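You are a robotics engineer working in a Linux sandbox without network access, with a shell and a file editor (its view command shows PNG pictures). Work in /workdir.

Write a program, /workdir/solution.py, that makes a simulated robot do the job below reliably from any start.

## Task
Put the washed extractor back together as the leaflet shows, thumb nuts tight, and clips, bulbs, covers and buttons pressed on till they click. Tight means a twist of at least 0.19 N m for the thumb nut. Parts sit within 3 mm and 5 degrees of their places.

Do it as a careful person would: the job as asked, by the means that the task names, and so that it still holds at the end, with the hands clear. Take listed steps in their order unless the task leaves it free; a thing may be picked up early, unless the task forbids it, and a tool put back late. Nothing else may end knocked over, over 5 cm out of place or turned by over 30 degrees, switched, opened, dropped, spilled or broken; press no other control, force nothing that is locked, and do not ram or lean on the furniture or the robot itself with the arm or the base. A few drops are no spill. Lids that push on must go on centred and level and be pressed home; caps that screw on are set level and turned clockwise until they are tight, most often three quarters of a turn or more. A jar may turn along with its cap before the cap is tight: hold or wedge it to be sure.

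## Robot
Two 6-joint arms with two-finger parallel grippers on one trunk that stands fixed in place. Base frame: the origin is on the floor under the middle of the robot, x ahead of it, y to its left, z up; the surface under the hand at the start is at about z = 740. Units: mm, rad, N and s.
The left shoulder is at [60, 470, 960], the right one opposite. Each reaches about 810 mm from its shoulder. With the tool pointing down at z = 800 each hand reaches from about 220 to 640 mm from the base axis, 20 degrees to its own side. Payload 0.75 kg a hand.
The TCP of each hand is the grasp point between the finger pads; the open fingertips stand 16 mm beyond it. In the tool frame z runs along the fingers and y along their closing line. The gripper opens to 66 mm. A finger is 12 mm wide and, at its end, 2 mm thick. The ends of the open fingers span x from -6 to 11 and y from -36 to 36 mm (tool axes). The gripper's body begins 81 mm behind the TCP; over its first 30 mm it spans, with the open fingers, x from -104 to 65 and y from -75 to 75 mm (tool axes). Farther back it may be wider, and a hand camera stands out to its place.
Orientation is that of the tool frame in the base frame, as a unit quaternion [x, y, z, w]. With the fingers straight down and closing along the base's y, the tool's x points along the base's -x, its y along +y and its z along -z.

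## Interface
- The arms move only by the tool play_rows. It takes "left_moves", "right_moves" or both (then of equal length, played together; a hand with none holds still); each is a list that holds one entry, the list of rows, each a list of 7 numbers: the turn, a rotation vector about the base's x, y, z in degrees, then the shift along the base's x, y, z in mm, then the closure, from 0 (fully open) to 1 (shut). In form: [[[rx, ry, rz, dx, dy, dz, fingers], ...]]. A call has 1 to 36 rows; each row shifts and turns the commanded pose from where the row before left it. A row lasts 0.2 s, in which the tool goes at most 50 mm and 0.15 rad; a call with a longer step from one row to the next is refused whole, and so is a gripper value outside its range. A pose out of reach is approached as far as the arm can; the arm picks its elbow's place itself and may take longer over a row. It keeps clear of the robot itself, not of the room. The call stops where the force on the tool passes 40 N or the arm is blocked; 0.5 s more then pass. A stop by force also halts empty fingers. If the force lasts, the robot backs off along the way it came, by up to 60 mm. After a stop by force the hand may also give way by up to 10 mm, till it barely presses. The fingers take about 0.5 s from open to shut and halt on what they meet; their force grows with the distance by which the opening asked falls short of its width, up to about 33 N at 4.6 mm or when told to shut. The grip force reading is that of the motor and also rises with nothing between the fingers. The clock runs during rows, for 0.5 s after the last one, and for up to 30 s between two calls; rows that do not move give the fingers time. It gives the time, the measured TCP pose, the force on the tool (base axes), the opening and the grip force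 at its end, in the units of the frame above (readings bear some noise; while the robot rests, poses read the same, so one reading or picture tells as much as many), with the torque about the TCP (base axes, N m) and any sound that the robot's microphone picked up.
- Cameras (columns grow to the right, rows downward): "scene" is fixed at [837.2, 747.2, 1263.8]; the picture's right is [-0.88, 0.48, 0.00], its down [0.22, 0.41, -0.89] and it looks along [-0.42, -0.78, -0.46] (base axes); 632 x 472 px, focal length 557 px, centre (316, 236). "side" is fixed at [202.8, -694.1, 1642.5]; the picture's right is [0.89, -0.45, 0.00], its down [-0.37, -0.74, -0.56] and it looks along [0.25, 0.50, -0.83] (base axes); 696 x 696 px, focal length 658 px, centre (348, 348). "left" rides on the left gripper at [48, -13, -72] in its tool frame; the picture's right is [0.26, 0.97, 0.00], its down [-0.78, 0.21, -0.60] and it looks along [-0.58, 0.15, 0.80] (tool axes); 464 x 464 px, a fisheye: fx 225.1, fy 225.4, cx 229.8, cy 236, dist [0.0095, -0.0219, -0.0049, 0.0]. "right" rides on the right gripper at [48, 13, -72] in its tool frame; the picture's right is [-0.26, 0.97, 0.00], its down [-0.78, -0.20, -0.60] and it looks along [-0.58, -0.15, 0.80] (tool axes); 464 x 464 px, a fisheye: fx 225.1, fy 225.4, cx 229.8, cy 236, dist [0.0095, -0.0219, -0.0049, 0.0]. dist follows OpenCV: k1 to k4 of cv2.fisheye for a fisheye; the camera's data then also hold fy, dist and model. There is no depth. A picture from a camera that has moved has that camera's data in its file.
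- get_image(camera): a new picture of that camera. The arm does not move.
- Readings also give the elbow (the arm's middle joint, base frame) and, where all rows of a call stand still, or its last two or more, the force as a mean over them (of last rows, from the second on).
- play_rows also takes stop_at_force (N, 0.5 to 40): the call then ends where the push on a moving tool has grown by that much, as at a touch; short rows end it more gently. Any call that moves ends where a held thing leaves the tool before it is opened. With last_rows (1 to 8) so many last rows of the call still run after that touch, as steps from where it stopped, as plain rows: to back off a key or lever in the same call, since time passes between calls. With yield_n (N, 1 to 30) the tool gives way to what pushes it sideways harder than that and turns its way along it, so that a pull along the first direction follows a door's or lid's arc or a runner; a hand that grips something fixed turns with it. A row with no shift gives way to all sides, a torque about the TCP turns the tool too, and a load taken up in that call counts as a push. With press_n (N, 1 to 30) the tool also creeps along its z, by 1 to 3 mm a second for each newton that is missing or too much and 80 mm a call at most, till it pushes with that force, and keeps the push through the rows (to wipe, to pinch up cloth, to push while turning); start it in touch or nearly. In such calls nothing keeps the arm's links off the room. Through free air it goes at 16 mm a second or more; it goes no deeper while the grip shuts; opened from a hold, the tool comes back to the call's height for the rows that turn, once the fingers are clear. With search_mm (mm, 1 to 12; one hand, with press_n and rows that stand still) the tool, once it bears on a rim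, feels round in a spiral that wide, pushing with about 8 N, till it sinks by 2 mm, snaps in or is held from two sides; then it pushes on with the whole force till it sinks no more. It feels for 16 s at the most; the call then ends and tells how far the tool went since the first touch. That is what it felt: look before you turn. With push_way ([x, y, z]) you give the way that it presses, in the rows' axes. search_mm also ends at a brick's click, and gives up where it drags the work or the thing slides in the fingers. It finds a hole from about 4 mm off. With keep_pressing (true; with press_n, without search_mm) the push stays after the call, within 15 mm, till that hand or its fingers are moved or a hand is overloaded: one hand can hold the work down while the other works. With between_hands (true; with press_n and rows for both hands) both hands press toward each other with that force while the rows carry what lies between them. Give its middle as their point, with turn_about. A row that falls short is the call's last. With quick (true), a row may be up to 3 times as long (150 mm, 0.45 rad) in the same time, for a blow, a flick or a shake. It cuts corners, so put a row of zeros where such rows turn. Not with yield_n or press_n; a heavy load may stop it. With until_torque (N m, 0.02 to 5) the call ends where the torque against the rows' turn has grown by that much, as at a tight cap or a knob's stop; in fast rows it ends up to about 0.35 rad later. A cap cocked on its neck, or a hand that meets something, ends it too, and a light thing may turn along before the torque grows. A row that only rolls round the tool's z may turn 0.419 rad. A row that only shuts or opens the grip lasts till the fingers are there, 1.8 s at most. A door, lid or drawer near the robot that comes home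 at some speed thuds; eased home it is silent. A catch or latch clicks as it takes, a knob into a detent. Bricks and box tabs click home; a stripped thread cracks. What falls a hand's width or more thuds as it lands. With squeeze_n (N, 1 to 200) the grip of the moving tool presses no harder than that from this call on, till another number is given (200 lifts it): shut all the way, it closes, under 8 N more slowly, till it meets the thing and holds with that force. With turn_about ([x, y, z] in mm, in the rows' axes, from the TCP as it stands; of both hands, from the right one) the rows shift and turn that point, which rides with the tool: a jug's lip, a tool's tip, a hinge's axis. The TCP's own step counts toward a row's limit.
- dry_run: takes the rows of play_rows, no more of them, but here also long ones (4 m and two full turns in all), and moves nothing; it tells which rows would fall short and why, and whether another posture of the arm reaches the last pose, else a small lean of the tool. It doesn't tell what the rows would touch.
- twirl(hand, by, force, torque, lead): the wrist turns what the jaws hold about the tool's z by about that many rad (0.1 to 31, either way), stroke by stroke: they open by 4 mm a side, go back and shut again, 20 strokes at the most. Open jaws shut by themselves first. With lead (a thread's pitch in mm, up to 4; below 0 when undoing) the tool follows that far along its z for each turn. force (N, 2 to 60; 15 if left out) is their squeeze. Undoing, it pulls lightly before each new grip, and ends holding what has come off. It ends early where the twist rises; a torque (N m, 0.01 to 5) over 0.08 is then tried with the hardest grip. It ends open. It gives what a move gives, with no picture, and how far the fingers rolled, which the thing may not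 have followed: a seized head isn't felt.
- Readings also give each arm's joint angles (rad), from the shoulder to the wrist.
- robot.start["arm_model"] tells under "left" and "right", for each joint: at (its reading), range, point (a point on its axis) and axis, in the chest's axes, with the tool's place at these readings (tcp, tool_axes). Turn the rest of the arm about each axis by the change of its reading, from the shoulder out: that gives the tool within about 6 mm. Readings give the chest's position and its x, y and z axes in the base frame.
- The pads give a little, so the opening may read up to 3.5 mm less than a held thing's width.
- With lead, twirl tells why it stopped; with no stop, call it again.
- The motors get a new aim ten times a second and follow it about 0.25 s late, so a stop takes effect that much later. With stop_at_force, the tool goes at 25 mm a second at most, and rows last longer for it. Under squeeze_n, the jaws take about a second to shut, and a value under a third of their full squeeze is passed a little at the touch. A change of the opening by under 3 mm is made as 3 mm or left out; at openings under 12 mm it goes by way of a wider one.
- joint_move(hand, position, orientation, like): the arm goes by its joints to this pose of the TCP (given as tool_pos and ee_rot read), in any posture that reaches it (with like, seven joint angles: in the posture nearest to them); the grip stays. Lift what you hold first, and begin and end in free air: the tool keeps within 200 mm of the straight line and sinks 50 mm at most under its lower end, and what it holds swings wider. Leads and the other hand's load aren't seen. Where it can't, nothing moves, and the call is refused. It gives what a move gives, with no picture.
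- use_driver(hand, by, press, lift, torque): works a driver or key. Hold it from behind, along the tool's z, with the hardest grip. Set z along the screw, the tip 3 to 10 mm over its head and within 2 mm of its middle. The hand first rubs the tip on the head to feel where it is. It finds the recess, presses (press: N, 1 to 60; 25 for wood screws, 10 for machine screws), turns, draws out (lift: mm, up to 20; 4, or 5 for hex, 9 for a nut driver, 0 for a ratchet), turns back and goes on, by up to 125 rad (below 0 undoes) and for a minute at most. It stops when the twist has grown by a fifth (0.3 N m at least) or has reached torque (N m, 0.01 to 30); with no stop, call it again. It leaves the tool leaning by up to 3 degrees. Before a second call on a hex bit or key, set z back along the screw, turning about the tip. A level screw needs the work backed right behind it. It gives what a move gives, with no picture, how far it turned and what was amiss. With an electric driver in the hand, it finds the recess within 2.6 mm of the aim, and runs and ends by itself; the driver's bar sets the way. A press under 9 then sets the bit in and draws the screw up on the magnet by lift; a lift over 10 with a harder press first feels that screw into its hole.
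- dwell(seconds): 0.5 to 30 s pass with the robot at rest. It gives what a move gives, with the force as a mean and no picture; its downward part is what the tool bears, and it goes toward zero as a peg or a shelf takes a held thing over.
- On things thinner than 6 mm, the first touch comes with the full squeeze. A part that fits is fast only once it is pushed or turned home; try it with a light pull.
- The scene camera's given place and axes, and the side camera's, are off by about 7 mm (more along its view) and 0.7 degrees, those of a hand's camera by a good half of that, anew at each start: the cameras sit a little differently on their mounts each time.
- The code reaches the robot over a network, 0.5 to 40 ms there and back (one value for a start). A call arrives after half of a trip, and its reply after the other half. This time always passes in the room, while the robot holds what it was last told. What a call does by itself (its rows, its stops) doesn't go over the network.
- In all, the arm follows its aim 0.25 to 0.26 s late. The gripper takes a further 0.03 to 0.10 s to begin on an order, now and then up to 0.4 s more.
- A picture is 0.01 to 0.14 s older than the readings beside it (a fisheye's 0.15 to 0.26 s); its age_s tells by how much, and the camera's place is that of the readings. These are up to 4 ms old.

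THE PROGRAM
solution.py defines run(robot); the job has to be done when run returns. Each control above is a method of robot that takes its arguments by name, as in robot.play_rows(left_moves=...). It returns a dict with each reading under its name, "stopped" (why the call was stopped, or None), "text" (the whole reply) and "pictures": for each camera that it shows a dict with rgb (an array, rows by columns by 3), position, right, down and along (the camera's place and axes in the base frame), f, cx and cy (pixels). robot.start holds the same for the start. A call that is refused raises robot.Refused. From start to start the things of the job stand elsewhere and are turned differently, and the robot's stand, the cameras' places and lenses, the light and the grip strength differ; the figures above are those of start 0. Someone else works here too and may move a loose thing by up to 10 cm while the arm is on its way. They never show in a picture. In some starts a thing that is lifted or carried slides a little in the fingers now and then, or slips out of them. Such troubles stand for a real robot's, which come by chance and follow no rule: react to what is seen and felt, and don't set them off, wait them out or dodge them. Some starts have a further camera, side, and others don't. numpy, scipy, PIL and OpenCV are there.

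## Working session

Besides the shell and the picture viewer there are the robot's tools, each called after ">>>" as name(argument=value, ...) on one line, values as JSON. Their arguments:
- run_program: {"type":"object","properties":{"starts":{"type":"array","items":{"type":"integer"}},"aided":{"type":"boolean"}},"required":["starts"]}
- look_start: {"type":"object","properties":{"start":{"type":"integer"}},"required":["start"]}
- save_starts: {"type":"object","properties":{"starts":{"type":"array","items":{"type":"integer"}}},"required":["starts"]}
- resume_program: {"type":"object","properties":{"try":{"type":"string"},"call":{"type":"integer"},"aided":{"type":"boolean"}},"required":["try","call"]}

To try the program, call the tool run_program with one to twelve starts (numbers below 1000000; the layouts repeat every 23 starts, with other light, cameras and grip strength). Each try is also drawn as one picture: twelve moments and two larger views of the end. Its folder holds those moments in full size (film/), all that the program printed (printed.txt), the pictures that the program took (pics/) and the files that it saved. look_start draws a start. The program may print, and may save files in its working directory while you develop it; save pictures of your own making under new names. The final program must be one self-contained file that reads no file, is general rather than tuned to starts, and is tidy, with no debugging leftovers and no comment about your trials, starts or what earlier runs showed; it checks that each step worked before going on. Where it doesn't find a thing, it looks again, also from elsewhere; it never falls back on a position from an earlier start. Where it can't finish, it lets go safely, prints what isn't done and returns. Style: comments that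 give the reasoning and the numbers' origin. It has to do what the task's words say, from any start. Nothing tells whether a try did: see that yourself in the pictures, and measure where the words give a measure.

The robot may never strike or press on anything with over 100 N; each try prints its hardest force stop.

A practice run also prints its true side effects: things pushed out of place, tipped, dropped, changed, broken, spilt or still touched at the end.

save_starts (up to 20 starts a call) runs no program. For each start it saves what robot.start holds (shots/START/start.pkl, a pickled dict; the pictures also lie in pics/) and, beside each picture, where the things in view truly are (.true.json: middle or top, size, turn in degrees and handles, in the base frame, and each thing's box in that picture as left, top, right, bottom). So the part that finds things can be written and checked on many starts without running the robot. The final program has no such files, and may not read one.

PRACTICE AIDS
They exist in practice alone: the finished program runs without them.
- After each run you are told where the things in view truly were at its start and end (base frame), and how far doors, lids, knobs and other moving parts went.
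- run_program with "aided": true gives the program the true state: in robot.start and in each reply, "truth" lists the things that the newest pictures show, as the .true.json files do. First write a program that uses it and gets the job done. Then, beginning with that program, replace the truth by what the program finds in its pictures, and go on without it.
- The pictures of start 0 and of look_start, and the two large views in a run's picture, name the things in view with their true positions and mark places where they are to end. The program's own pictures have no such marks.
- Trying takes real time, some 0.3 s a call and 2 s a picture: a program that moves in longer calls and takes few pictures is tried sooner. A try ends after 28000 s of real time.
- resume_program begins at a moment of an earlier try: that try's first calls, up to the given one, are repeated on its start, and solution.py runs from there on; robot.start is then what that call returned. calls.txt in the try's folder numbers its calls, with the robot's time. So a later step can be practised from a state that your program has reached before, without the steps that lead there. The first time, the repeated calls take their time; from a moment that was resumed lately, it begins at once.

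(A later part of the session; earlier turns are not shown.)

```bash
cd /workdir; cat src/10_geometry.py src/20_picture.py
```

```text
import copy
import functools
import itertools

import cv2
import numpy as np
from scipy.optimize import least_squares
from scipy.spatial.transform import Rotation

# ----------------------------------------------------------------------------------------------
# Poses (4 x 4, mm) and the arm's kinematics
# ----------------------------------------------------------------------------------------------

DEG = np.pi / 180
UP = np.array([0.0, 0.0, 1.0])


def rot_x(a):
    c, s = np.cos(a), np.sin(a)
    return np.array([[1, 0, 0], [0, c, -s], [0, s, c]])


def rot_y(a):
    c, s = np.cos(a), np.sin(a)
    return np.array([[c, 0, s], [0, 1, 0], [-s, 0, c]])


def rot_z(a):
    c, s = np.cos(a), np.sin(a)
    return np.array([[c, -s, 0], [s, c, 0], [0, 0, 1]])


def to_rotvec(R):
    return Rotation.from_matrix(R).as_rotvec()


def from_rotvec(v):
    return cv2.Rodrigues(np.array(v, float))[0]


def pose(R=None, p=(0, 0, 0)):
    T = np.eye(4)
    T[:3, 3] = p
    if R is not None:
        T[:3, :3] = R
    return T


def inverse(T):
    return pose(T[:3, :3].T, -T[:3, :3].T @ T[:3, 3])


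def apply(T, points):
    return np.asarray(points, float) @ T[:3, :3].T + T[:3, 3]


def shifted(T, d):
    return pose(T[:3, :3], T[:3, 3] + d)


def raised(T, height):
    return shifted(T, height * UP)


def turned(T, R, about):
    """T after the base-frame rotation R about a point."""
    return pose(R @ T[:3, :3], about + R @ (T[:3, 3] - about))


def small(x):
    """The pose of a shift and a rotation vector."""
    return pose(from_rotvec(x[3:]), x[:3])


def gap(A, B):
    """Shift and rotation vector from A to B, in A's own axes."""
    D = inverse(A) @ B
    return np.r_[D[:3, 3], to_rotvec(D[:3, :3])]


def norm(v):
    return float(np.linalg.norm(v))


def wrap(a, period=2 * np.pi):
    return (a + period / 2) % period - period / 2


def yaw_of(T):
    return np.arctan2(T[1, 0], T[0, 0])


def lean_of(T):
    return np.arccos(np.clip(T[2, 2], -1, 1))


def tool_axes(heading, tilt):
    """Closing line level; the fingers point down and, by tilt, toward the heading."""
    return rot_z(heading) @ rot_y(np.pi - tilt)


def toward(heading):
    return np.array([np.cos(heading), np.sin(heading), 0.0])


def heading_of(T):
    return np.arctan2(-T[0, 1], T[1, 1])


class Kinematics:
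    """Waist, shoulder, elbow and a roll-pitch-roll wrist; all sizes from the robot's arm_model."""

    def __init__(self, model, chest):
        real = [0, 1, 3, 4, 5, 6]  # the third of the seven listed joints does not move
        points, at = np.array(model["point"]) + chest, np.array(model["at"])
        self.limits = np.array(model["range"])[real]
        self.shoulder = points[1]
        self.sense = np.sign(model["axis"][0][2])  # one arm is the mirror image of the other
        upper = points[3] - points[1]
        self.upper, self.fore = norm(upper), norm(points[5] - points[3])
        self.hand = norm(model["tcp"] + chest - points[5])
        out = rot_z(self.sense * at[0])[:, 0]
        self.bend = np.arctan2(upper @ out, upper[2]) - at[1]  # the upper arm is cranked

    def links(self, q):
        """The tool's pose, the joints' axes and a point on each."""
        s = self.sense
        waist = rot_z(s * q[0])
        elbow = self.shoulder + waist @ rot_y(q[1] + self.bend)[:, 2] * self.upper
        fore = waist @ rot_y(q[1] + q[2])
        wrist = elbow + fore[:, 2] * self.fore
        rolled = fore @ rot_z(s * q[3])
        R = rolled @ rot_y(q[4]) @ rot_z(s * q[5])
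        axes = [s * UP, waist[:, 1], waist[:, 1], s * fore[:, 2], rolled[:, 1], s * R[:, 2]]
        points = [self.shoulder, self.shoulder, elbow, wrist, wrist, wrist]
        return pose(R, wrist + R[:, 2] * self.hand), np.array(axes), np.array(points)

    def forward(self, q):
        return self.links(q)[0]

    def jacobian(self, q, point):
        _, axes, points = self.links(q)
        return np.vstack([np.cross(axes, point - points).T, axes.T])

    def wrist(self, T):
        return T[:3, 3] - T[:3, 2] * self.hand - self.shoulder

    def bearing(self, p):
        return np.arctan2(p[1] - self.shoulder[1], p[0] - self.shoulder[0])

    def solve(self, T):
        """Joint angles with the elbow up; a pose too far away gives the stretched arm."""
        w, a, b, s = self.wrist(T), self.upper, self.fore, self.sense
        bearing = np.arctan2(w[1], w[0])
        elbow = np.arccos(np.clip((w @ w - a * a - b * b) / (2 * a * b), -1, 1))
        lift = np.arctan2(np.hypot(w[0], w[1]), w[2]) - np.arctan2(b * np.sin(elbow), a + b * np.cos(elbow))
        M = (rot_z(bearing) @ rot_y(lift + elbow)).T @ T[:3, :3]
        return np.array([s * bearing, lift - self.bend, elbow + self.bend, s * np.arctan2(M[1, 2], M[0, 2]),
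                         np.arccos(np.clip(M[2, 2], -1, 1)), s * np.arctan2(M[2, 1], -M[2, 0])])

    def reach_left(self, T):
        """How many mm farther out the wrist could go: till the arm is stretched or, low down, till
        the shoulder is at its end (a degree of it is worth 3 mm there)."""
        return min(self.upper + self.fore - 3 - norm(self.wrist(T)), 3 * ((self.limits[1, 1] - self.solve(T)[1]) / DEG - 1.5))

    def spare(self, T):
        """The reach left; below 0 for a pose to keep out of. Near a straight wrist the arm flips
        it, and the last joint needs room to turn."""
        q = self.solve(T) / DEG
        return self.reach_left(T) if 14 < q[4] < 118 and abs(q[3]) < 115 and abs(q[5]) < 167 and q[2] < 170 else -1.0

    def straight(self, A, B, step=25.0):
        """Poses along a line from A to B, without A."""
        d, w = B[:3, 3] - A[:3, 3], to_rotvec(B[:3, :3] @ A[:3, :3].T)
        n = int(max(norm(d) / step, norm(w) / 0.1)) + 1
        return [pose(from_rotvec(w * t) @ A[:3, :3], A[:3, 3] + d * t) for t in np.arange(1, n + 1) / n]

    def swing(self, A, B):
        """Poses from A to B, without A, with the wrist going round the shoulder. Such a way stays
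        in reach, keeps a held part level and never winds the last joint past its end."""
        ends, tilts = [], []
        for T in (A, B):
            w = self.wrist(T)
            bearing = np.arctan2(w[1], w[0])
            ends.append(np.array([np.hypot(w[0], w[1]), w[2], bearing, wrap(heading_of(T) - bearing)]))
            tilts.append(rot_z(-heading_of(T)) @ T[:3, :3])
        change, tip = ends[1] - ends[0], to_rotvec(tilts[1] @ tilts[0].T)
        turn = np.hypot(change[2] + change[3], norm(tip))
        length = norm([change[0], change[1], change[2] * max(ends[0][0], ends[1][0])]) + self.hand * norm(tip)
        n, out = int(max(length / 35, turn / 0.12)) + 1, []
        for t in np.arange(1, n + 1) / n:
            r, z, bearing, roll = ends[0] + t * change
            R = rot_z(bearing + roll) @ from_rotvec(tip * t) @ tilts[0]
            out.append(pose(R, self.shoulder + [r * np.cos(bearing), r * np.sin(bearing), z] + R[:, 2] * self.hand))
        return out

# ----------------------------------------------------------------------------------------------
# Shapes. A solid is an upright cylinder or box; an edge sample is a point and a tangent, with the
# top face on the tangent's left.
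# ----------------------------------------------------------------------------------------------

def line(a, b, step=4.0):
    a, b = np.array(a, float), np.array(b, float)
    count = max(2, int(norm(b - a) / step))
    share = (np.arange(count)[:, None] + 1) / (count + 1)
    return np.hstack([a + share * (b - a), np.tile((b - a) / norm(b - a), (count, 1))])


def circle(x, y, z, r, step=3.0):
    a = np.linspace(0, 2 * np.pi, max(16, int(2 * np.pi * r / step)), endpoint=False)
    return np.stack([x + r * np.cos(a), y + r * np.sin(a), z + 0 * a, -np.sin(a), np.cos(a), 0 * a], 1)


def rectangle(x, y, z, half_x, half_y, step=4.0):
    corners = [(x + i * half_x, y + j * half_y, z) for i, j in ((-1, -1), (1, -1), (1, 1), (-1, 1))]
    return np.vstack([line(corners[i - 1], corners[i], step) for i in range(4)])


def hole(edges):
    return edges * [1, 1, 1, -1, -1, -1]


class Cylinder:
    def __init__(self, radius, low, high, x=0.0, y=0.0):
        self.radius, self.low, self.high, self.middle = radius, low, high, np.array([x, y])

    def rim(self, z):
        return circle(*self.middle, z, self.radius, max(2.0, self.radius / 10))

    def uprights(self, eye):
        """Where the side's outline stands as seen from the eye."""
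        d = eye[:2] - self.middle
        half = np.arccos(min(self.radius / (norm(d) + 1e-9), 1))
        return [self.middle + self.radius * rot_z(np.arctan2(d[1], d[0]) + s * half)[:2, 0] for s in (-1, 1)]

    def beside(self, P):
        return np.hypot(*(P[:, :2] - self.middle).T) - self.radius

    def crossing(self, P, D):
        """The stretch of each ray P + t D that lies within the outline."""
        p, d = P[:, :2] - self.middle, D[:, :2]
        a, b = (d * d).sum(1) + 1e-12, (p * d).sum(1)
        root = np.sqrt(np.maximum(b * b - a * ((p * p).sum(1) - self.radius ** 2), 0))
        return (-b - root) / a, (-b + root) / a


class Box:
    def __init__(self, half_x, half_y, low, high, x=0.0, y=0.0, corner=0.0):
        self.half, self.low, self.high, self.middle = np.array([half_x, half_y]), low, high, np.array([x, y])
        self.corner = corner  # the radius of its upright edges

    def rim(self, z):
        edges = rectangle(*self.middle, z, *self.half)
        return edges[self.beside(edges) < 0.2]

    def uprights(self, eye):
        axes = [self.middle + (self.half - self.corner) * (i, j) for i in (-1, 1) for j in (-1, 1)]
        return [u for a in axes for u in Cylinder(self.corner, 0, 0, *a).uprights(eye)] if self.corner else axes

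    def beside(self, P):
        d = np.abs(P[:, :2] - self.middle) - self.half + self.corner
        return np.hypot(*np.maximum(d, 0).T) + np.minimum(d.max(1), 0) - self.corner

    def crossing(self, P, D):
        ends = (np.array([-self.half, self.half])[:, None] + self.middle - P[:, :2]) / (D[:, :2] + 1e-9)
        return ends.min(0).max(1), ends.max(0).min(1)


def distance(solids, P):
    """From each point to the nearest solid; below zero inside one."""
    out = np.full(len(P), np.inf)
    for solid in solids:
        a, b = solid.beside(P), np.maximum(solid.low - P[:, 2], P[:, 2] - solid.high)
        out = np.minimum(out, np.hypot(np.maximum(a, 0), np.maximum(b, 0)) + np.minimum(np.maximum(a, b), 0))
    return out


def hidden(solids, P, eye):
    """Which points have more than a millimetre of solid between them and the eye."""
    D = eye - P
    length, out = np.linalg.norm(D, axis=1), np.zeros(len(P), bool)
    for solid in solids:
        enter, leave = solid.crossing(P, D)
        ends = (np.array([[solid.low], [solid.high]]) - P[:, 2]) / (D[:, 2] + 1e-9)
        inside = np.minimum(np.minimum(leave, ends.max(0)), 1) - np.maximum(np.maximum(enter, ends.min(0)), 0)
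        out |= inside * length > 1
    return out


# ----------------------------------------------------------------------------------------------
# Pictures and edge fitting
# ----------------------------------------------------------------------------------------------

class Picture:
    """A hand camera's fisheye picture. Points are given in the camera's frame."""

    def __init__(self, data):
        self.raw = np.asarray(data["rgb"], np.uint8)
        self.cast = np.ones(3, np.float32)
        self.focal = np.array([data["f"], data.get("fy", data["f"])])
        self.centre = np.array([data["cx"], data["cy"]])
        self.dist = np.array(data["dist"])
        axes = np.array([data["right"], data["down"], data["along"]]).T
        self.pose = self.given = pose(Rotation.from_matrix(axes).as_matrix(), data["position"])
        self.free = self.disc = np.zeros(self.raw.shape[:2], np.uint8)  # free: the lens's disc less the fingers
        cv2.circle(self.disc, tuple(int(c) for c in self.centre), 233, 1, -1)
        self.disc[[0, 1, -2, -1]] = self.disc[:, [0, 1, -2, -1]] = 0

    def pale(self):
        """High for white alone."""
        return np.minimum.reduce(cv2.split(self.raw)).astype(np.float32)

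    def _stretch(self, angle):
        a, k = np.minimum(angle * angle, 1.7), self.dist
        return 1 + a * (k[0] + a * (k[1] + a * (k[2] + a * k[3])))

    def project(self, P):
        r = np.hypot(P[..., 0], P[..., 1]) + 1e-9
        angle = np.arctan2(r, P[..., 2])
        return P[..., :2] * (angle * self._stretch(angle) / r)[..., None] * self.focal + self.centre

    def ray(self, uv):
        x = (np.asarray(uv, float) - self.centre) / self.focal
        angle = r = np.hypot(x[..., 0], x[..., 1]) + 1e-9
        for _ in range(6):
            angle = r / self._stretch(angle)
        return np.concatenate([x * (np.sin(angle) / r)[..., None], np.cos(angle)[..., None]], -1)

    @staticmethod
    def sample(image, uv):
        """The image's values at a list or a grid of pixels."""
        if uv.ndim == 2:  # OpenCV takes rows of limited length
            rows = [Picture.sample(image, uv[None, i:i + 30000])[0] for i in range(0, len(uv), 30000)]
            return np.concatenate(rows) if rows else image[0, :0]
        return cv2.remap(image, uv.astype(np.float32), None, cv2.INTER_LINEAR)

    def pixels(self, points):
        """The pixels of points in the base frame."""
        return self.project(apply(inverse(self.pose), points))

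    def sees(self, points, things=()):
        """Which points lie clear of the fingers and of the things, each its solids and its pose."""
        shown = self.sample(self.free, self.pixels(points)) > 0
        for solids, T in things:
            back = inverse(T)
            shown &= ~hidden(solids, apply(back, points), apply(back, self.pose[:3, 3]))
        return shown

    def offsets(self, T, edges, reach, tone):
        """For each edge sample of a thing at T (base frame): how far along its normal the picture
        has an edge (px), how steep that is, and how the offset changes with a small motion of the
        thing in its own axes. With a tone (a mix of the colours, or an image) only a rise of it
        toward the face counts, without one any change of colour."""
        M = inverse(self.pose) @ T
        P = apply(M, edges[:, :3])
        uv = self.project(P)
        slopes = np.stack([self.project(P + 0.01 * axis) - uv for axis in M[:3, :3].T], 1) * 100
        along = (slopes * edges[:, 3:, None]).sum(1)
        along /= np.linalg.norm(along, axis=1, keepdims=True) + 1e-9
        normal = along[:, ::-1] * [1, -1]
        steps = np.arange(-reach - 1, reach + 1.01, 0.5)
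        grid = uv[:, None] + steps[:, None] * normal[:, None]
        image = tone if isinstance(tone, np.ndarray) else self.raw
        profile = sum(self.sample(image, grid + k * along[:, None]).astype(np.float32) for k in (-0.8, 0, 0.8)) / 3
        if isinstance(tone, tuple):
            profile = profile @ (tone / self.cast)
        rise, at = (profile[:, 3:] - profile[:, :-3]) / 1.5, (steps[3:] + steps[:-3]) / 2
        if rise.ndim == 3:
            rise = np.linalg.norm(rise, axis=2)
        peak = (rise[:, 1:-1] >= rise[:, :-2]) & (rise[:, 1:-1] > rise[:, 2:])
        merit = peak * np.maximum(rise[:, 1:-1], 0) * np.exp(-(at[1:-1] / reach) ** 2)
        best, row = merit.argmax(1) + 1, np.arange(len(uv))
        a, b, c = rise[row, best - 1], rise[row, best], rise[row, best + 1]
        offset = at[best] + np.clip(0.25 * (a - c) / np.minimum(a - 2 * b + c, -1e-6), -0.5, 0.5)
        shift = (slopes * normal[:, None]).sum(2)
        return offset, b * (merit.max(1) > 0), np.hstack([shift, np.cross(edges[:, :3], shift)])


class Fit:
    """A thing's pose refined on the edges of a picture, looked for within so many pixels, round
    after round. `edges(T)` gives those in view, as pairs of samples and the tone that shows them.
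    The prior is a pose and its spread along and about the given axes."""

    def __init__(self, picture, T, edges, reaches, prior, spread, axes=np.eye(3), bleed=0.0):
        own = np.kron(np.eye(2), axes.T @ T[:3, :3]) / np.array(spread)[:, None]
        stiffness = own.T @ own
        self.pose, self.support, self.count, self.information = T, 0.0, 0, stiffness
        for reach in reaches:
            seen = [picture.offsets(self.pose, samples, reach, tone) for samples, tone in edges(self.pose) if len(samples)]
            if not seen:
                return
            offset, slope, J = (np.concatenate(x) for x in zip(*seen))
            offset = offset + bleed
            trust, pull, x = np.clip((slope - 2.5) / 10, 0, 1), gap(self.pose, prior), np.zeros(6)  # grain stays under 2.5
            for share in (1, 0.5, 0.3, 0.2):  # outliers lose their say step by step
                weight = 2 * trust / (1 + ((offset - J @ x) / max(reach * share, 0.6)) ** 2) ** 2
                self.information = J.T @ (J * weight[:, None]) + stiffness
                x = np.linalg.solve(self.information, J.T @ (weight * offset) + stiffness @ pull)
            self.pose = self.pose @ small(x)
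            agree = np.minimum(4 * trust, 1) * (np.abs(offset - J @ x) < 0.9)
            self.support, self.count = float(agree.mean()), len(offset)
```

```bash
cd /workdir; cat src/30_body.py src/35_parts.py
```

```text
# ----------------------------------------------------------------------------------------------
# The extractor's body, measured in the hand cameras' pictures. Its frame: x along the long side,
# y toward the back (away from the buttons), z = 0 in the top face.
# ----------------------------------------------------------------------------------------------

TABLE = 740.0
BODY_HEIGHT = 52.3
BODY_HALF = (179.5, 112.7)
FAN = (0.0, 32.3)
WELLS = [(-120.0, 32.3), (120.0, 32.3)]
POCKET = (62.1, -82.8)
STUDS = [(0.0, -32.7), (0.0, 97.3)]
PEGS = [(-120.0, -32.7), (120.0, -32.7)]
SOCKETS = [(-148.0, -81.0), (148.0, -81.0)]
DISCS = {"red": (-11.8, -79.9), "green": (-49.8, -79.9), "yellow": (-87.9, -79.9)}
OPENINGS = ([Cylinder(54.4, -40, 0, *FAN), Box(31.85, 18.9, -20, 0, *POCKET)] + [Box(42, 57.15, -30, 0, *w) for w in WELLS]
            + [Cylinder(13.4, 0, 0, *d) for d in DISCS.values()])
BODY = [Box(*BODY_HALF, -BODY_HEIGHT, 0)]
TOP_EDGES = np.vstack([rectangle(0, 0, 0, *BODY_HALF, 5)] + [hole(o.rim(0)) for o in OPENINGS])


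def level_grid(low, high, z, step):
    """Points on a level plane; rows go along y, columns along x."""
    x, y = np.meshgrid(np.arange(low[0], high[0], step), np.arange(low[1], high[1], step))
    return np.stack([x, y, np.full(x.shape, float(z))], -1)


def body_guesses(picture):
    """Rough poses of the body: where the picture, laid on the top face's plane, is white on the
    face and darker in its openings and round it."""
    step, z = 5.0, TABLE + BODY_HEIGHT
    grid = level_grid((0, -650), (950, 650), z, step)
    uv = picture.pixels(grid)
    pale, free = picture.sample(picture.pale(), uv), picture.sample(picture.free, uv)
    white = np.percentile(pale[free > 0], 95)
    evidence = (np.clip((pale / white - 0.8) / 0.12, -1, 1) * free).astype(np.float32)
    window = level_grid((-240, -240), (241, 241), 0, step)
    found = []
    for yaw in np.arange(0, 360, 5) * DEG:
        P = window.reshape(-1, 3) @ rot_z(yaw)
        outside = BODY[0].beside(P)
        face = (outside < 0) & (distance(OPENINGS, P) > 0)
        template = np.where(face, 1, -1.0 * (outside < 20)).astype(np.float32).reshape(window.shape[:2])
        _, score, _, (column, row) = cv2.minMaxLoc(cv2.filter2D(evidence, -1, template, borderType=cv2.BORDER_CONSTANT))
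        found.append((score, pose(rot_z(yaw), grid[row, column])))
    return [T for _, T in sorted(found, key=lambda f: -f[0])[:4]]


def fit_body(picture, guess, spread, reaches, things=()):
    """Fit the top face's edges. White spreads over a darker neighbour by about 0.28 px."""
    pale = picture.pale()
    return Fit(picture, guess, lambda T: [(TOP_EDGES[picture.sees(apply(T, TOP_EDGES[:, :3]), things)], pale)],
               reaches, guess, spread, bleed=0.28)


def colour_cast(pictures, body):
    """The colour that the white top face takes on, where it isn't overexposed."""
    spots = level_grid((-170, -105), (170, 105), 0, 8).reshape(-1, 3)
    spots = apply(body, spots[distance(OPENINGS, spots) > 6])
    seen = np.vstack([p.sample(p.raw, p.pixels(spots[p.sees(spots)])) for p in pictures]).astype(np.float32)
    seen = seen[(seen.max(1) < 250) & (seen.min(1) > 120)]
    return np.median(seen / seen.mean(1, keepdims=True), 0) if len(seen) > 20 else np.ones(3, np.float32)


def search_body(picture, guesses, things=()):
    """The best fit from guesses that may be a few centimetres and degrees off."""
    best = None
    for guess in guesses:
        for shift in ((0, 0, 0), (0, 0, 15), (0, 0, -15), (12, 12, 0), (-12, 12, 0), (12, -12, 0), (-12, -12, 0)):
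            fit = fit_body(picture, shifted(guess, shift), [30] * 3 + [0.1] * 3, (14, 10, 7, 5, 3, 2, 2), things)
            if best is None or fit.support * fit.count > best.support * best.count:
                best = fit
            if best.support > 0.8 and best.count > 150:
                return best
    return best


# ----------------------------------------------------------------------------------------------
# The loose parts. Sizes are measured in the hand cameras' pictures; a part's origin is the middle
# of its foot.
# ----------------------------------------------------------------------------------------------

TRAY_FLOOR = 4.0
NO_EDGES = np.zeros((0, 6))
# Tones: mixes of red, green and blue in which a part is lighter than what lies round it. Those
# that sum to zero are blind to shadows.
YELLOWISH, REDDISH, GREENISH, BLUISH = (1, 0, -1), (1, -1, 0), (-0.5, 1, -0.5), (0, -1, 1)
DARK, LIGHT = (-0.33, -0.33, -0.33), (1, 0, 0)


class Kind:
    """solids: its shape; marks: edges on its upper side; face: points where it has its colour
    (red, green and blue in shares of 300); contrast: its tone against the table or a tray, in
    log units; period: the turn after which it looks the same, 0 if it is round."""

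    def __init__(self, name, solids, marks, face, colour, tone, contrast, period=0.0, plain=()):
        self.name, self.solids, self.marks, self.face = name, [*solids, *plain], marks, face[:, :3]
        self.colour, self.tone, self.contrast, self.period = np.array(colour), tone, contrast, period
        self.toned = solids  # the plain solids have another colour
        self.rims = np.vstack([s.rim(z) for s in self.solids for z in (s.low, s.high)])
        self.height, self.radius = self.rims[:, 2].max(), np.hypot(*self.rims[:, :2].T).max()

    def edges(self, picture, things=(), toned=True):
        """For a Fit: the outline in the part's tone, and the marks and plain solids in colour."""
        def in_view(T):
            eye = apply(inverse(T), picture.pose[:3, 3])
            E = np.vstack([self.rims] + [line((*u, s.low), (*u, s.high), 2) for s in self.solids for u in s.uprights(eye)])
            E = E[picture.sees(apply(T, E[:, :3]), things) & ~hidden(self.solids, E[:, :3], eye)]
            across = np.cross(eye - E[:, :3], E[:, 3:])
            across /= np.linalg.norm(across, axis=1, keepdims=True) + 1e-9
            left, right = (hidden(self.solids, 2 * (E[:, :3] + s * across) - eye, eye) for s in (1, -1))
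            E = np.where(right[:, None], hole(E), E)[left != right]
            own = (distance(self.toned, E[:, :3]) < 0.1) & toned
            marks = self.marks[picture.sees(apply(T, self.marks[:, :3]), things)]
            return [(E[own], self.tone), (np.vstack([E[~own], marks]), None)]

        return in_view

    def likeness(self, picture, T, things=()):
        """From 0 to 1: how well the colour fits."""
        spots = apply(T, self.face)
        spots = spots[picture.sees(spots, things)]
        if len(spots) < 3:
            return 0.0
        colour = np.median(picture.sample(picture.raw, picture.pixels(spots)), 0) / picture.cast + 1e-3
        if norm(self.colour - 100) < 10 and (colour.mean() > 90 if self.tone is DARK else colour.mean() < 50):
            return 0.0  # black and grey differ in lightness alone
        allowed = 7 + 0.2 * norm(self.colour - 100)
        return float(np.exp(-0.5 * (norm(300 * colour / colour.sum() - self.colour) / allowed) ** 2))


def button(name, colour, tone, contrast):
    return Kind(name + " button", [Cylinder(10, 0, 18)], NO_EDGES, circle(0, 0, 18, 4), colour, tone, contrast)


EARS = [(0, -65), (0, 65)]
IMPELLER = Kind("impeller", [Cylinder(50, 0, 28)], np.vstack([circle(0, 0, 28, 41, 5), circle(0, 0, 18, 11), circle(0, 0, 18, 3.2)]),
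                circle(0, 0, 28, 45), (63, 93, 143), BLUISH, 0.3)
GUARD = Kind("guard", [Cylinder(57, 0, 3), Cylinder(10, 3, 20)] + [Cylinder(11, 0, 3, *e) for e in EARS],
             np.vstack([circle(0, 0, 20, 10)] + [circle(*e, 3, 3.4) for e in EARS]), circle(0, 0, 20, 5), (101, 100, 99), REDDISH, 0.12, np.pi)
CHARCOAL = Kind("charcoal filter", [Box(34, 55, 0, 8), Box(4, 18, 8, 23)], NO_EDGES, rectangle(0, 0, 8, 22, 42), (97, 98, 105), DARK, 0.7, np.pi)
GREASE = Kind("grease filter", [Box(40, 55, 0, 5), Box(4, 18, 5, 22)], NO_EDGES, rectangle(0, 0, 5, 26, 42), (97, 99, 104), REDDISH, 0.14, np.pi)
CUP = Kind("grease cup", [Box(29.2, 16.2, 0, 31.5, corner=2.5)], NO_EDGES, rectangle(0, 0, 30, 27, 14), (150, 100, 50), YELLOWISH, 0.6, np.pi)
NUT = Kind("thumb nut", [Cylinder(12.3, 0, 15)], circle(0, 0, 15, 3), circle(0, 0, 15, 7.5), (134, 112, 54), YELLOWISH, 0.6)
CLIP = Kind("clip", [Cylinder(14.5, 0, 2.5), Cylinder(7.8, 2.5, 19)], NO_EDGES, circle(0, 0, 19, 4), (97, 98, 105), DARK, 0.6)
BULB = Kind("bulb", [Cylinder(8, 9, 27.5)], NO_EDGES, np.vstack([circle(0, 0, z, 3) for z in (15, 21)]), (122, 112, 66), YELLOWISH, 0.4,
            plain=[Cylinder(5.7, 0, 9)])
COVER = Kind("lamp cover", [Cylinder(21.5, 0, 35)], circle(0, 0, 35, 21.5), circle(0, 0, 35, 12), (96, 100, 104), LIGHT, 0.25)
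BUTTONS = {"red": button("red", (182, 61, 57), REDDISH, 0.7), "green": button("green", (82, 141, 77), GREENISH, 0.35),
           "yellow": button("yellow", (145, 123, 33), YELLOWISH, 0.9)}
COUNTS = {IMPELLER: 1, GUARD: 1, CHARCOAL: 2, GREASE: 2, CUP: 1, NUT: 3, CLIP: 2, BULB: 2, COVER: 2, **{b: 1 for b in BUTTONS.values()}}


def aligned(kind, T, like):
    """Of the poses in which the part looks as at T, the one turned most nearly like another."""
    D = T[:3, :3].T @ like[:3, :3]
    spin = np.arctan2(D[1, 0] - D[0, 1], D[0, 0] + D[1, 1])
    return T @ pose(rot_z(spin - wrap(spin, kind.period) if kind.period else spin))


class Sighting:
    def __init__(self, kind, T, merit):
        self.kind, self.pose, self.merit = kind, T, merit

    @property
    def middle(self):
        return apply(self.pose, (0, 0, self.kind.height / 2))


def lying(kind, middle, yaw, floor):
    """A round part on its side, its top toward yaw; its x points down."""
    R = rot_z(yaw) @ rot_y(np.pi / 2)
    return pose(R, np.array([*middle[:2], floor + kind.radius]) - R[:, 2] * kind.height / 2)


def floor_under(picture, middle, radius):
    """The trays are teal; the table is grey."""
    ring = circle(middle[0], middle[1], TABLE, radius + 4)[:, :3]
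    colour = picture.sample(picture.raw, picture.pixels(ring[picture.sees(ring)])) / picture.cast
    return TABLE + TRAY_FLOOR * (len(colour) > 0 and np.mean(colour[:, 1] > 1.11 * colour[:, 0]) > 0.4)


class PlanView:
    """A picture laid on a level plane a little over the table, in logs of its colours."""
    STEP = 2.5

    def __init__(self, picture, height, around, span, things):
        self.grid = level_grid(around[:2] - span, around[:2] + span, TABLE + height, self.STEP)
        uv = picture.pixels(self.grid)
        self.logs = np.log(picture.sample(picture.raw, uv) / picture.cast + 15)
        self.free = picture.sample(picture.free, uv).astype(np.float32)
        for solids, T in things:
            back = inverse(T)
            self.free.flat[hidden(solids, apply(back, self.grid.reshape(-1, 3)), apply(back, picture.pose[:3, 3]))] = 0

    def blobs(self, kind):
        """Places and turns at which a band just inside the part's footprint is lighter in the
        part's tone than a band just outside."""
        skip = 2 if kind.radius > 40 else 1
        tone, free = (self.logs @ np.array(kind.tone, np.float32))[::skip, ::skip], self.free[::skip, ::skip].copy()
        best, turn = np.zeros_like(tone), np.zeros_like(tone)
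        for yaw, bands in footprints(kind, skip * self.STEP):
            means = []
            for band in bands:
                total, share = (cv2.filter2D(a, -1, band, borderType=cv2.BORDER_CONSTANT) for a in (tone * free, free))
                means.append(np.where(share > 0.5, total / np.maximum(share, 0.5), np.nan))
            score = np.nan_to_num(means[0] - means[1]) / kind.contrast
            best, turn = np.maximum(best, score), np.where(score > best, yaw, turn)
        peaks = np.argwhere((best > 0.45) & (best == cv2.dilate(best, np.ones((9, 9)))))
        return [(self.grid[skip * i, skip * j], turn[i, j]) for i, j in sorted(peaks, key=lambda ij: -best[tuple(ij)])[:6]]


@functools.cache
def footprints(kind, step):
    half, out = step * np.ceil((kind.radius + 9) / step), []
    window = level_grid((-half, -half), (half + 1, half + 1), 0, step)
    for yaw in np.arange(0, kind.period + 1e-3, 10 * DEG)[:18]:
        off = np.min([s.beside(window.reshape(-1, 3) @ rot_z(yaw)) for s in kind.solids], 0).reshape(window.shape[:2])
        out.append((yaw, [(band / band.sum()).astype(np.float32) for band in ((off < -1) & (off > -7), (off > 3) & (off < 9))]))
    return out


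def fit_resting(picture, kind, guess, things, reaches=(7, 4, 3, 2, 2)):
    """Fit a part that rests on a level surface, whose height is known to a millimetre or two."""
    spins = kind.period > 0 or abs(guess[2, 2]) < 0.5
    spread = [10, 10, 1.2, 0.3 * DEG, 0.3 * DEG, (20 if spins else 0.1) * DEG]
    fit = Fit(picture, guess, kind.edges(picture, things), reaches, guess, spread)
    rim = apply(fit.pose, kind.rims[:, :3])
    return Sighting(kind, fit.pose, fit.support * kind.likeness(picture, fit.pose, things) * min(1, 1.3 * picture.sees(rim, things).mean()))


def detect(picture, kinds, around, span, things):
    """The parts of these kinds that the picture shows within a span of a place, each with a merit."""
    out, plans = [], {}
    for kind in kinds:
        height = 5 if kind.solids[0].high < 10 else 18 if kind.solids[0].high >= 28 else 10
        if height not in plans:
            plans[height] = PlanView(picture, height, around, span, things)
        for middle, yaw in plans[height].blobs(kind):
            floor = floor_under(picture, middle, kind.radius)
            if kind is BULB:  # it lies on its side, and the blob is its glass alone
                guesses = [lying(kind, middle - 4 * toward(a), a, floor) for a in np.arange(0, 360, 30) * DEG]
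            else:  # the cup is so tall that its blob tells little of its turn
                guesses = [pose(rot_z(yaw + a * DEG), [*middle[:2], floor]) for a in range(0, 180, 30 if kind is CUP else 180)]
            guesses = [T for T in guesses if kind.likeness(picture, T, things) > 0.1]
            if len(guesses) > 1:
                guesses = [max((fit_resting(picture, kind, T, things, (3, 2) if kind is BULB else (9, 5, 2)) for T in guesses), key=lambda s: s.merit).pose]
            out += [fit_resting(picture, kind, T, things) for T in guesses]
    return [s for s in out if s.merit > 0.25]
```

```bash
cd /workdir; cat src/40_arm.py src/60_survey.py
```

```text
# ----------------------------------------------------------------------------------------------
# One arm: readings, pictures and motion
# ----------------------------------------------------------------------------------------------

FULL_OPENING = 66.0
SQUEEZE = 30  # N, a little under the gripper's full force
# A finger in the tool frame, y counted outward from its pad: two convex pieces, and three edges
# of its outline with the background on their left. Measured in the hand cameras' pictures.
BLADE = np.array([(-0.8, 0, 16), (9, 0, 16), (9, 2, 16), (-0.8, 2, 16), (-21, 6, -40), (18, 23, -30), (18, 5, -30),
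                  (-29, 10, -64), (14, 28, -52)])
KNUCKLE = np.array([(x, y, z) for y in (6, 28) for x, z in ((20, -37), (25, -43), (27, -49), (15, -78), (-27, -75))])
FINGER_EDGES = np.vstack([line((-15.1, 4.0, -23.2), (-0.8, 0, 16), 2.5), line((-0.8, 0, 16), (9, 0, 16), 1),
                          line((9, 2, 16), (14.5, 14.3, -11.6), 2.5)])


def both_fingers(points, opening):
    one = points + [0, opening / 2, 0]
    return one, one * [1, -1, 1]


class Arm:
    def __init__(self, robot, name):
        self.robot, self.name, self.side = robot, name, 1 if name == "left" else -1
        start = robot.start
        self.kin = Kinematics(start["arm_model"][name], np.array(start["chest position"]).round())
        self.offsets = np.zeros(6)  # true joint angles less the read ones
        self.slack = np.zeros(6)  # where in its dead band each joint's command stands
        self.closure, self.sounds = 0.0, ""
        self.failed = []  # tool poses at which something went wrong
        self.cast = np.ones(3, np.float32)
        heading = self.side * 5 * DEG  # parked high over its own side, out of the other arm's way
        self.parking = pose(tool_axes(heading, 0), self.kin.shoulder + 330 * toward(heading) + 30 * UP)
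        self.read(start)
        self.given_mount = inverse(self.kin.forward(self.q)) @ Picture(start["pictures"][name]).given
        self.mount = self.given_mount.copy()  # the camera's true pose in the tool frame

    def read(self, reply):
        name = self.name
        self.q = self.kin.solve(pose(Rotation.from_quat(reply[name + "_ee_rot"]).as_matrix(), reply[name + "_tool_pos"]))
        self.width = reply[name + "_width"]
        self.force = np.array(reply[name + "_wrist_force"])
        self.reply = reply
        self.sounds += "".join(text for text in reply["text"].splitlines() if text.startswith("heard"))

    @property
    def pose(self):
        return self.kin.forward(self.q + self.offsets)

    # ---- pictures

    def look(self):
        return self.develop(Picture(self.robot.get_image(camera=self.name)["pictures"][self.name]))

    def develop(self, picture, margin=2):
        """Give a picture its true pose and strike out the fingers, with a margin in pixels."""
        if not hasattr(picture, "q"):
            picture.q, picture.width = self.kin.solve(picture.given @ inverse(self.given_mount)), self.width
        picture.tool = self.kin.forward(picture.q + self.offsets)
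        picture.pose, picture.cast = picture.tool @ self.mount, self.cast
        covered = np.zeros_like(picture.disc)
        covered[415:] = 1  # the gripper's rail
        for piece in (*both_fingers(BLADE, picture.width), *both_fingers(KNUCKLE, picture.width)):
            P = apply(inverse(self.mount), piece)
            P = P[cv2.convexHull((P[:, :2] / np.maximum(P[:, 2:], 1)).astype(np.float32), returnPoints=False)[:, 0]]
            outline = np.linspace(P, np.roll(P, -1, 0), 6, endpoint=False, axis=1).reshape(-1, 3)
            cv2.fillPoly(covered, [np.round(picture.project(outline)).astype(np.int32)], 1)
        picture.free = picture.disc & (1 - cv2.dilate(covered, np.ones((2 * margin + 1,) * 2, np.uint8)))
        return picture

    def fit_fingers(self, pictures):
        """Where the open fingers stand before the camera. In the mean of many pictures they alone
        stay sharp. The mount is off by some millimetres, but hardly turned."""
        view, mean = copy.copy(pictures[0]), np.mean([p.pale() for p in pictures], 0)
        view.pose = self.given_mount
        one = FINGER_EDGES + [0, view.width / 2, 0, 0, 0, 0]
        edges = [(np.vstack([one, one * [1, -1, 1, -1, 1, -1]]), mean)]
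        fits = [Fit(view, pose(p=shift), lambda T: edges, (14, 10, 7, 5, 3, 2, 2), pose(), [5] * 3 + [0.2 * DEG] * 3)
                for shift in np.vstack([np.zeros(3), 5 * np.eye(3), -5 * np.eye(3)])]
        return max(fits, key=lambda fit: fit.support)

    # ---- motion

    def play(self, rows, **options):
        self.read(self.robot.play_rows(**{self.name + "_moves": [rows]}, **options))
        return self.reply

    def still(self, count):
        return [[0, 0, 0, 0, 0, 0, self.closure]] * count

    def dead_band(self):
        """Half the angle by which a joint's command can move before friction lets the joint
        follow, as slow ramps show it; the shoulder's grows with its load."""
        reach = norm(self.kin.wrist(self.pose)[:2])
        return np.array([0.25, np.interp(reach, (300, 560), (0.55, 0.85)), 0.25, 0.06, 0.06, 0.2]) * DEG

    def drive(self, goals, rest=1, **options):
        """Take the arm through true joint angles. Each joint's command runs ahead of the joint by
        its dead band, so that the joint turns round when the path does; that of a joint which
        is to stay goes to the middle of the band, where small errors don't move it."""
        band, start, q, slack, rows = self.dead_band(), self.q, self.q, self.slack, []
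        command = self.kin.forward(q + slack)
        for goal in np.array(goals) - self.offsets:
            slack = np.where(np.abs(goal - q) > 0.05 * DEG, np.sign(goal - q) * np.maximum(band, slack * np.sign(goal - q)), 0.6 * slack)
            q, target = goal, self.kin.forward(goal + slack)
            shift, turn = target[:3, 3] - command[:3, 3], to_rotvec(target[:3, :3] @ command[:3, :3].T)
            n = int(max(norm(shift) / 49, norm(turn) / 0.148)) + 1
            rows += [[*(turn / DEG / n).tolist(), *(shift / n).tolist(), self.closure]] * n
            command = target
        rows += self.still(rest)
        for first in range(0, len(rows), 36):
            if self.play(rows[first:first + 36], **options)["stopped"]:
                self.slack = np.zeros(6)  # after a stop the command is the measured pose
                return
        stuck = np.abs(self.q - start) < 0.12 * DEG
        self.slack = np.where(stuck, np.clip(slack + q - self.q, -2 * band, 2 * band), np.clip(slack, -band, band))

    def follow(self, path, **options):
        self.drive([self.kin.solve(T) for T in path], **options)

    def line(self, T, step=25.0, **options):
        self.follow(self.kin.straight(self.pose, T, step), **options)

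    def swing(self, T, **options):
        self.follow(self.kin.swing(self.pose, T), **options)

    def steer(self, T, point, **options):
        """A short move that brings a point of the tool to where it would be at T. The waist and
        the shoulder stick most, so the wrist takes up small errors by leaning a little."""
        now = self.pose
        rise = (apply(T, point) - apply(now, point))[2]
        base = raised(now, rise) if abs(rise) > 1.5 else now
        error = np.r_[apply(T, point) - apply(base, point), to_rotvec(T[:3, :3] @ base[:3, :3].T)]
        if norm(error[:3]) > 4 or norm(error[3:]) > 2 * DEG:
            return self.line(T, 12, **options)
        q = self.kin.solve(base)
        weights = 1 / np.array([0.25, 0.25, 0.7, 1.2 * DEG, 1.2 * DEG, 0.5 * DEG])
        ease = np.array([0.15, 0.3 if abs(rise) > 3 else 0.1, 0.5, 2, 2, 1]) * DEG
        A = weights[:, None] * self.kin.jacobian(q, apply(base, point)) * ease
        step = ease * np.linalg.solve(A.T @ A + np.eye(6), A.T @ (weights * error))
        self.drive(np.linspace(self.q + self.offsets, q + step, int(abs(rise) / 10) + 2)[1:], **options)

    def settle(self, T, point, within=1.0, tries=4):
        """Correct by the readings until the point is within so many mm sideways, twice that in height."""
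        for _ in range(tries):
            if norm((apply(T, point) - apply(self.pose, point)) * [1, 1, 0.5]) < within and norm(gap(self.pose, T)[3:]) < 1.5 * DEG:
                break
            self.steer(T, point)

    def press(self, force, search=0.0):
        """Push straight down with so many N, feeling round for a hole within so many mm."""
        self.play(self.still(5 if search else 12), press_n=force, push_way=[0, 0, -1], **({"search_mm": search} if search else {}))
        self.slack = np.zeros(6)

    def ease(self):
        """Stop pushing, or the hand would drop when it opens."""
        self.play(self.still(5), press_n=1, push_way=[0, 0, -1])

    def preset(self, opening):
        """The opening for the moves to come."""
        self.closure = float(np.clip(1 - opening / FULL_OPENING, 0, 1))

    def open(self, opening, rest=3):
        self.preset(opening)
        self.play(self.still(rest))

    def shut(self, squeeze=SQUEEZE):
        self.preset(0)
        self.play(self.still(4), squeeze_n=squeeze)

    def within_reach(self, T, spare=24):
        """T, drawn toward the shoulder as far as needed."""
        while self.kin.reach_left(T) < spare:
            T = shifted(T, -4 * toward(self.kin.bearing(T[:3, 3])))
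        return T

    def park(self):
        if norm(gap(self.pose, self.parking)[:3]) > 40:
            self.swing(self.parking)


def calibrate(arms, views, fingers, body):
    """Joint offsets, camera mounts and the body's pose that explain the views, each an arm, a
    picture and the body's pose in the camera. The spreads are what the readings are off by."""
    noise = np.array([0.6] * 3 + [0.15 * DEG] * 3)
    spread = np.array([1, 1, 1, 2.5, 2.5, 2.5]) * DEG
    units = np.array([1, 1, 1, DEG, DEG, DEG])

    def adopt(x):
        for arm, own in zip(arms, x[4:].reshape(2, 12)):
            arm.offsets = own[:6] * spread
            arm.mount = inverse(fingers[arm].pose @ small(own[6:] * units)) @ arm.given_mount
        return pose(rot_z(yaw_of(body) + x[3] * DEG), [*(body[:2, 3] + x[:2]), TABLE + BODY_HEIGHT + x[2]])

    def misfit(x):
        back = inverse(adopt(x))
        out = [gap(inverse(M), back @ arm.kin.forward(p.q + arm.offsets) @ arm.mount) / noise for arm, p, M in views]
        for arm, own in zip(arms, x[4:].reshape(2, 12)):
            out += [own[:6], (own[6:] * units) @ np.linalg.cholesky(fingers[arm].information)]
        return np.concatenate(out + [x[:4] / [50, 50, 3, 10]])

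    return adopt(least_squares(misfit, np.zeros(28), loss="soft_l1", f_scale=2).x)


# ----------------------------------------------------------------------------------------------
# The first look round
# ----------------------------------------------------------------------------------------------

def locate_body(arms, robot):
    """A first pose of the body, good to a few centimetres."""
    pictures = [arm.develop(Picture(robot.start["pictures"][arm.name]), 20) for arm in arms]
    fits = [search_body(p, body_guesses(p)) for p in pictures]
    for arm in arms:
        arm.park()
    elsewhere = [(arm, y) for y in (60, 260) for arm in arms]
    while not any(fit.support > 0.6 and fit.count > 150 for fit in fits):
        if not elsewhere:
            return None
        arm, y = elsewhere.pop(0)
        arm.swing(pose(tool_axes(0, 15 * DEG), (400, arm.side * y, 1000)))
        picture = arm.develop(arm.look(), 20)
        fits = [search_body(picture, body_guesses(picture))]
        arm.park()
    best = max(fits, key=lambda fit: fit.support ** 3 * fit.count).pose
    return pose(rot_z(yaw_of(best)), [*best[:2, 3], TABLE + BODY_HEIGHT])


def survey_poses(arm, body):
    """In along the near part of the arm's side, round the body with the wrist turned every way
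    (which tells the joints' offsets apart), and to and fro over the middle and the far part."""
    side, z = arm.side, TABLE + 180
    near = [pose(tool_axes(side * heading * DEG, 0), (390, side * y, z)) for y, heading in ((570, 0), (380, -15), (190, 15), (20, -20))]
    aim, over = body[:3, 3] + [-10, side * 50, 0], []
    for turn, tilt, height in ((85, 12, 120), (40, 35, 110), (0, -8, 150), (-40, 35, 110), (-85, 12, 120)):
        heading = arm.kin.bearing(aim) + side * turn * DEG
        over.append(pose(tool_axes(heading, tilt * DEG), aim + height * (UP - 0.7 * np.tan(tilt * DEG) * toward(heading))))
    spots = [(body[0, 3] + 100, side * body[1, 3] + 70, 26), (520, 230, 12), (510, 410, 10), (510, 590, 10), (650, 540, 28), (640, 330, 28)]
    far = [pose(tool_axes(arm.kin.bearing((x, side * y)), tilt * DEG), (x, side * y, z)) for x, y, tilt in spots]
    return [arm.within_reach(T) for T in near + over + far]


def body_views(pictures, body, rough):
    """The body's pose in the camera for each picture that shows much of it from near by."""
    views = []
    for arm, picture in pictures:
        if arm.develop(picture).sees(apply(body, TOP_EDGES[:, :3])).sum() < 200 or norm(gap(picture.pose, body)[:3]) > 400:
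            continue
        guesses = [body]
        if rough:
            guesses += [T for T in body_guesses(picture) if norm(gap(T, body) * [1, 1, 1, 300, 300, 300]) < 150]
        fit = search_body(picture, guesses)
        if fit.support > 0.75 and fit.count > 150:
            views.append((arm, picture, inverse(picture.pose) @ fit.pose))
    return views


def survey(arms, body):
    """Pictures of the whole table; they also calibrate the arms. Gives them and the body's pose."""
    pictures, fingers = [], {}
    for arm in arms:
        own = []
        for T in survey_poses(arm, body):
            arm.swing(T)
            own.append(arm.look())
        arm.park()
        fingers[arm] = arm.fit_fingers(own)
        arm.mount = inverse(fingers[arm].pose) @ arm.given_mount
        pictures += [(arm, picture) for picture in own]
    for rough in (True, False):
        views = body_views(pictures, body, rough)
        body = calibrate(arms, views, fingers, body)
    for arm in arms:
        arm.cast = colour_cast([picture for owner, picture, _ in views if owner is arm], body)
    return [arm.develop(picture) for arm, picture in pictures], body
```

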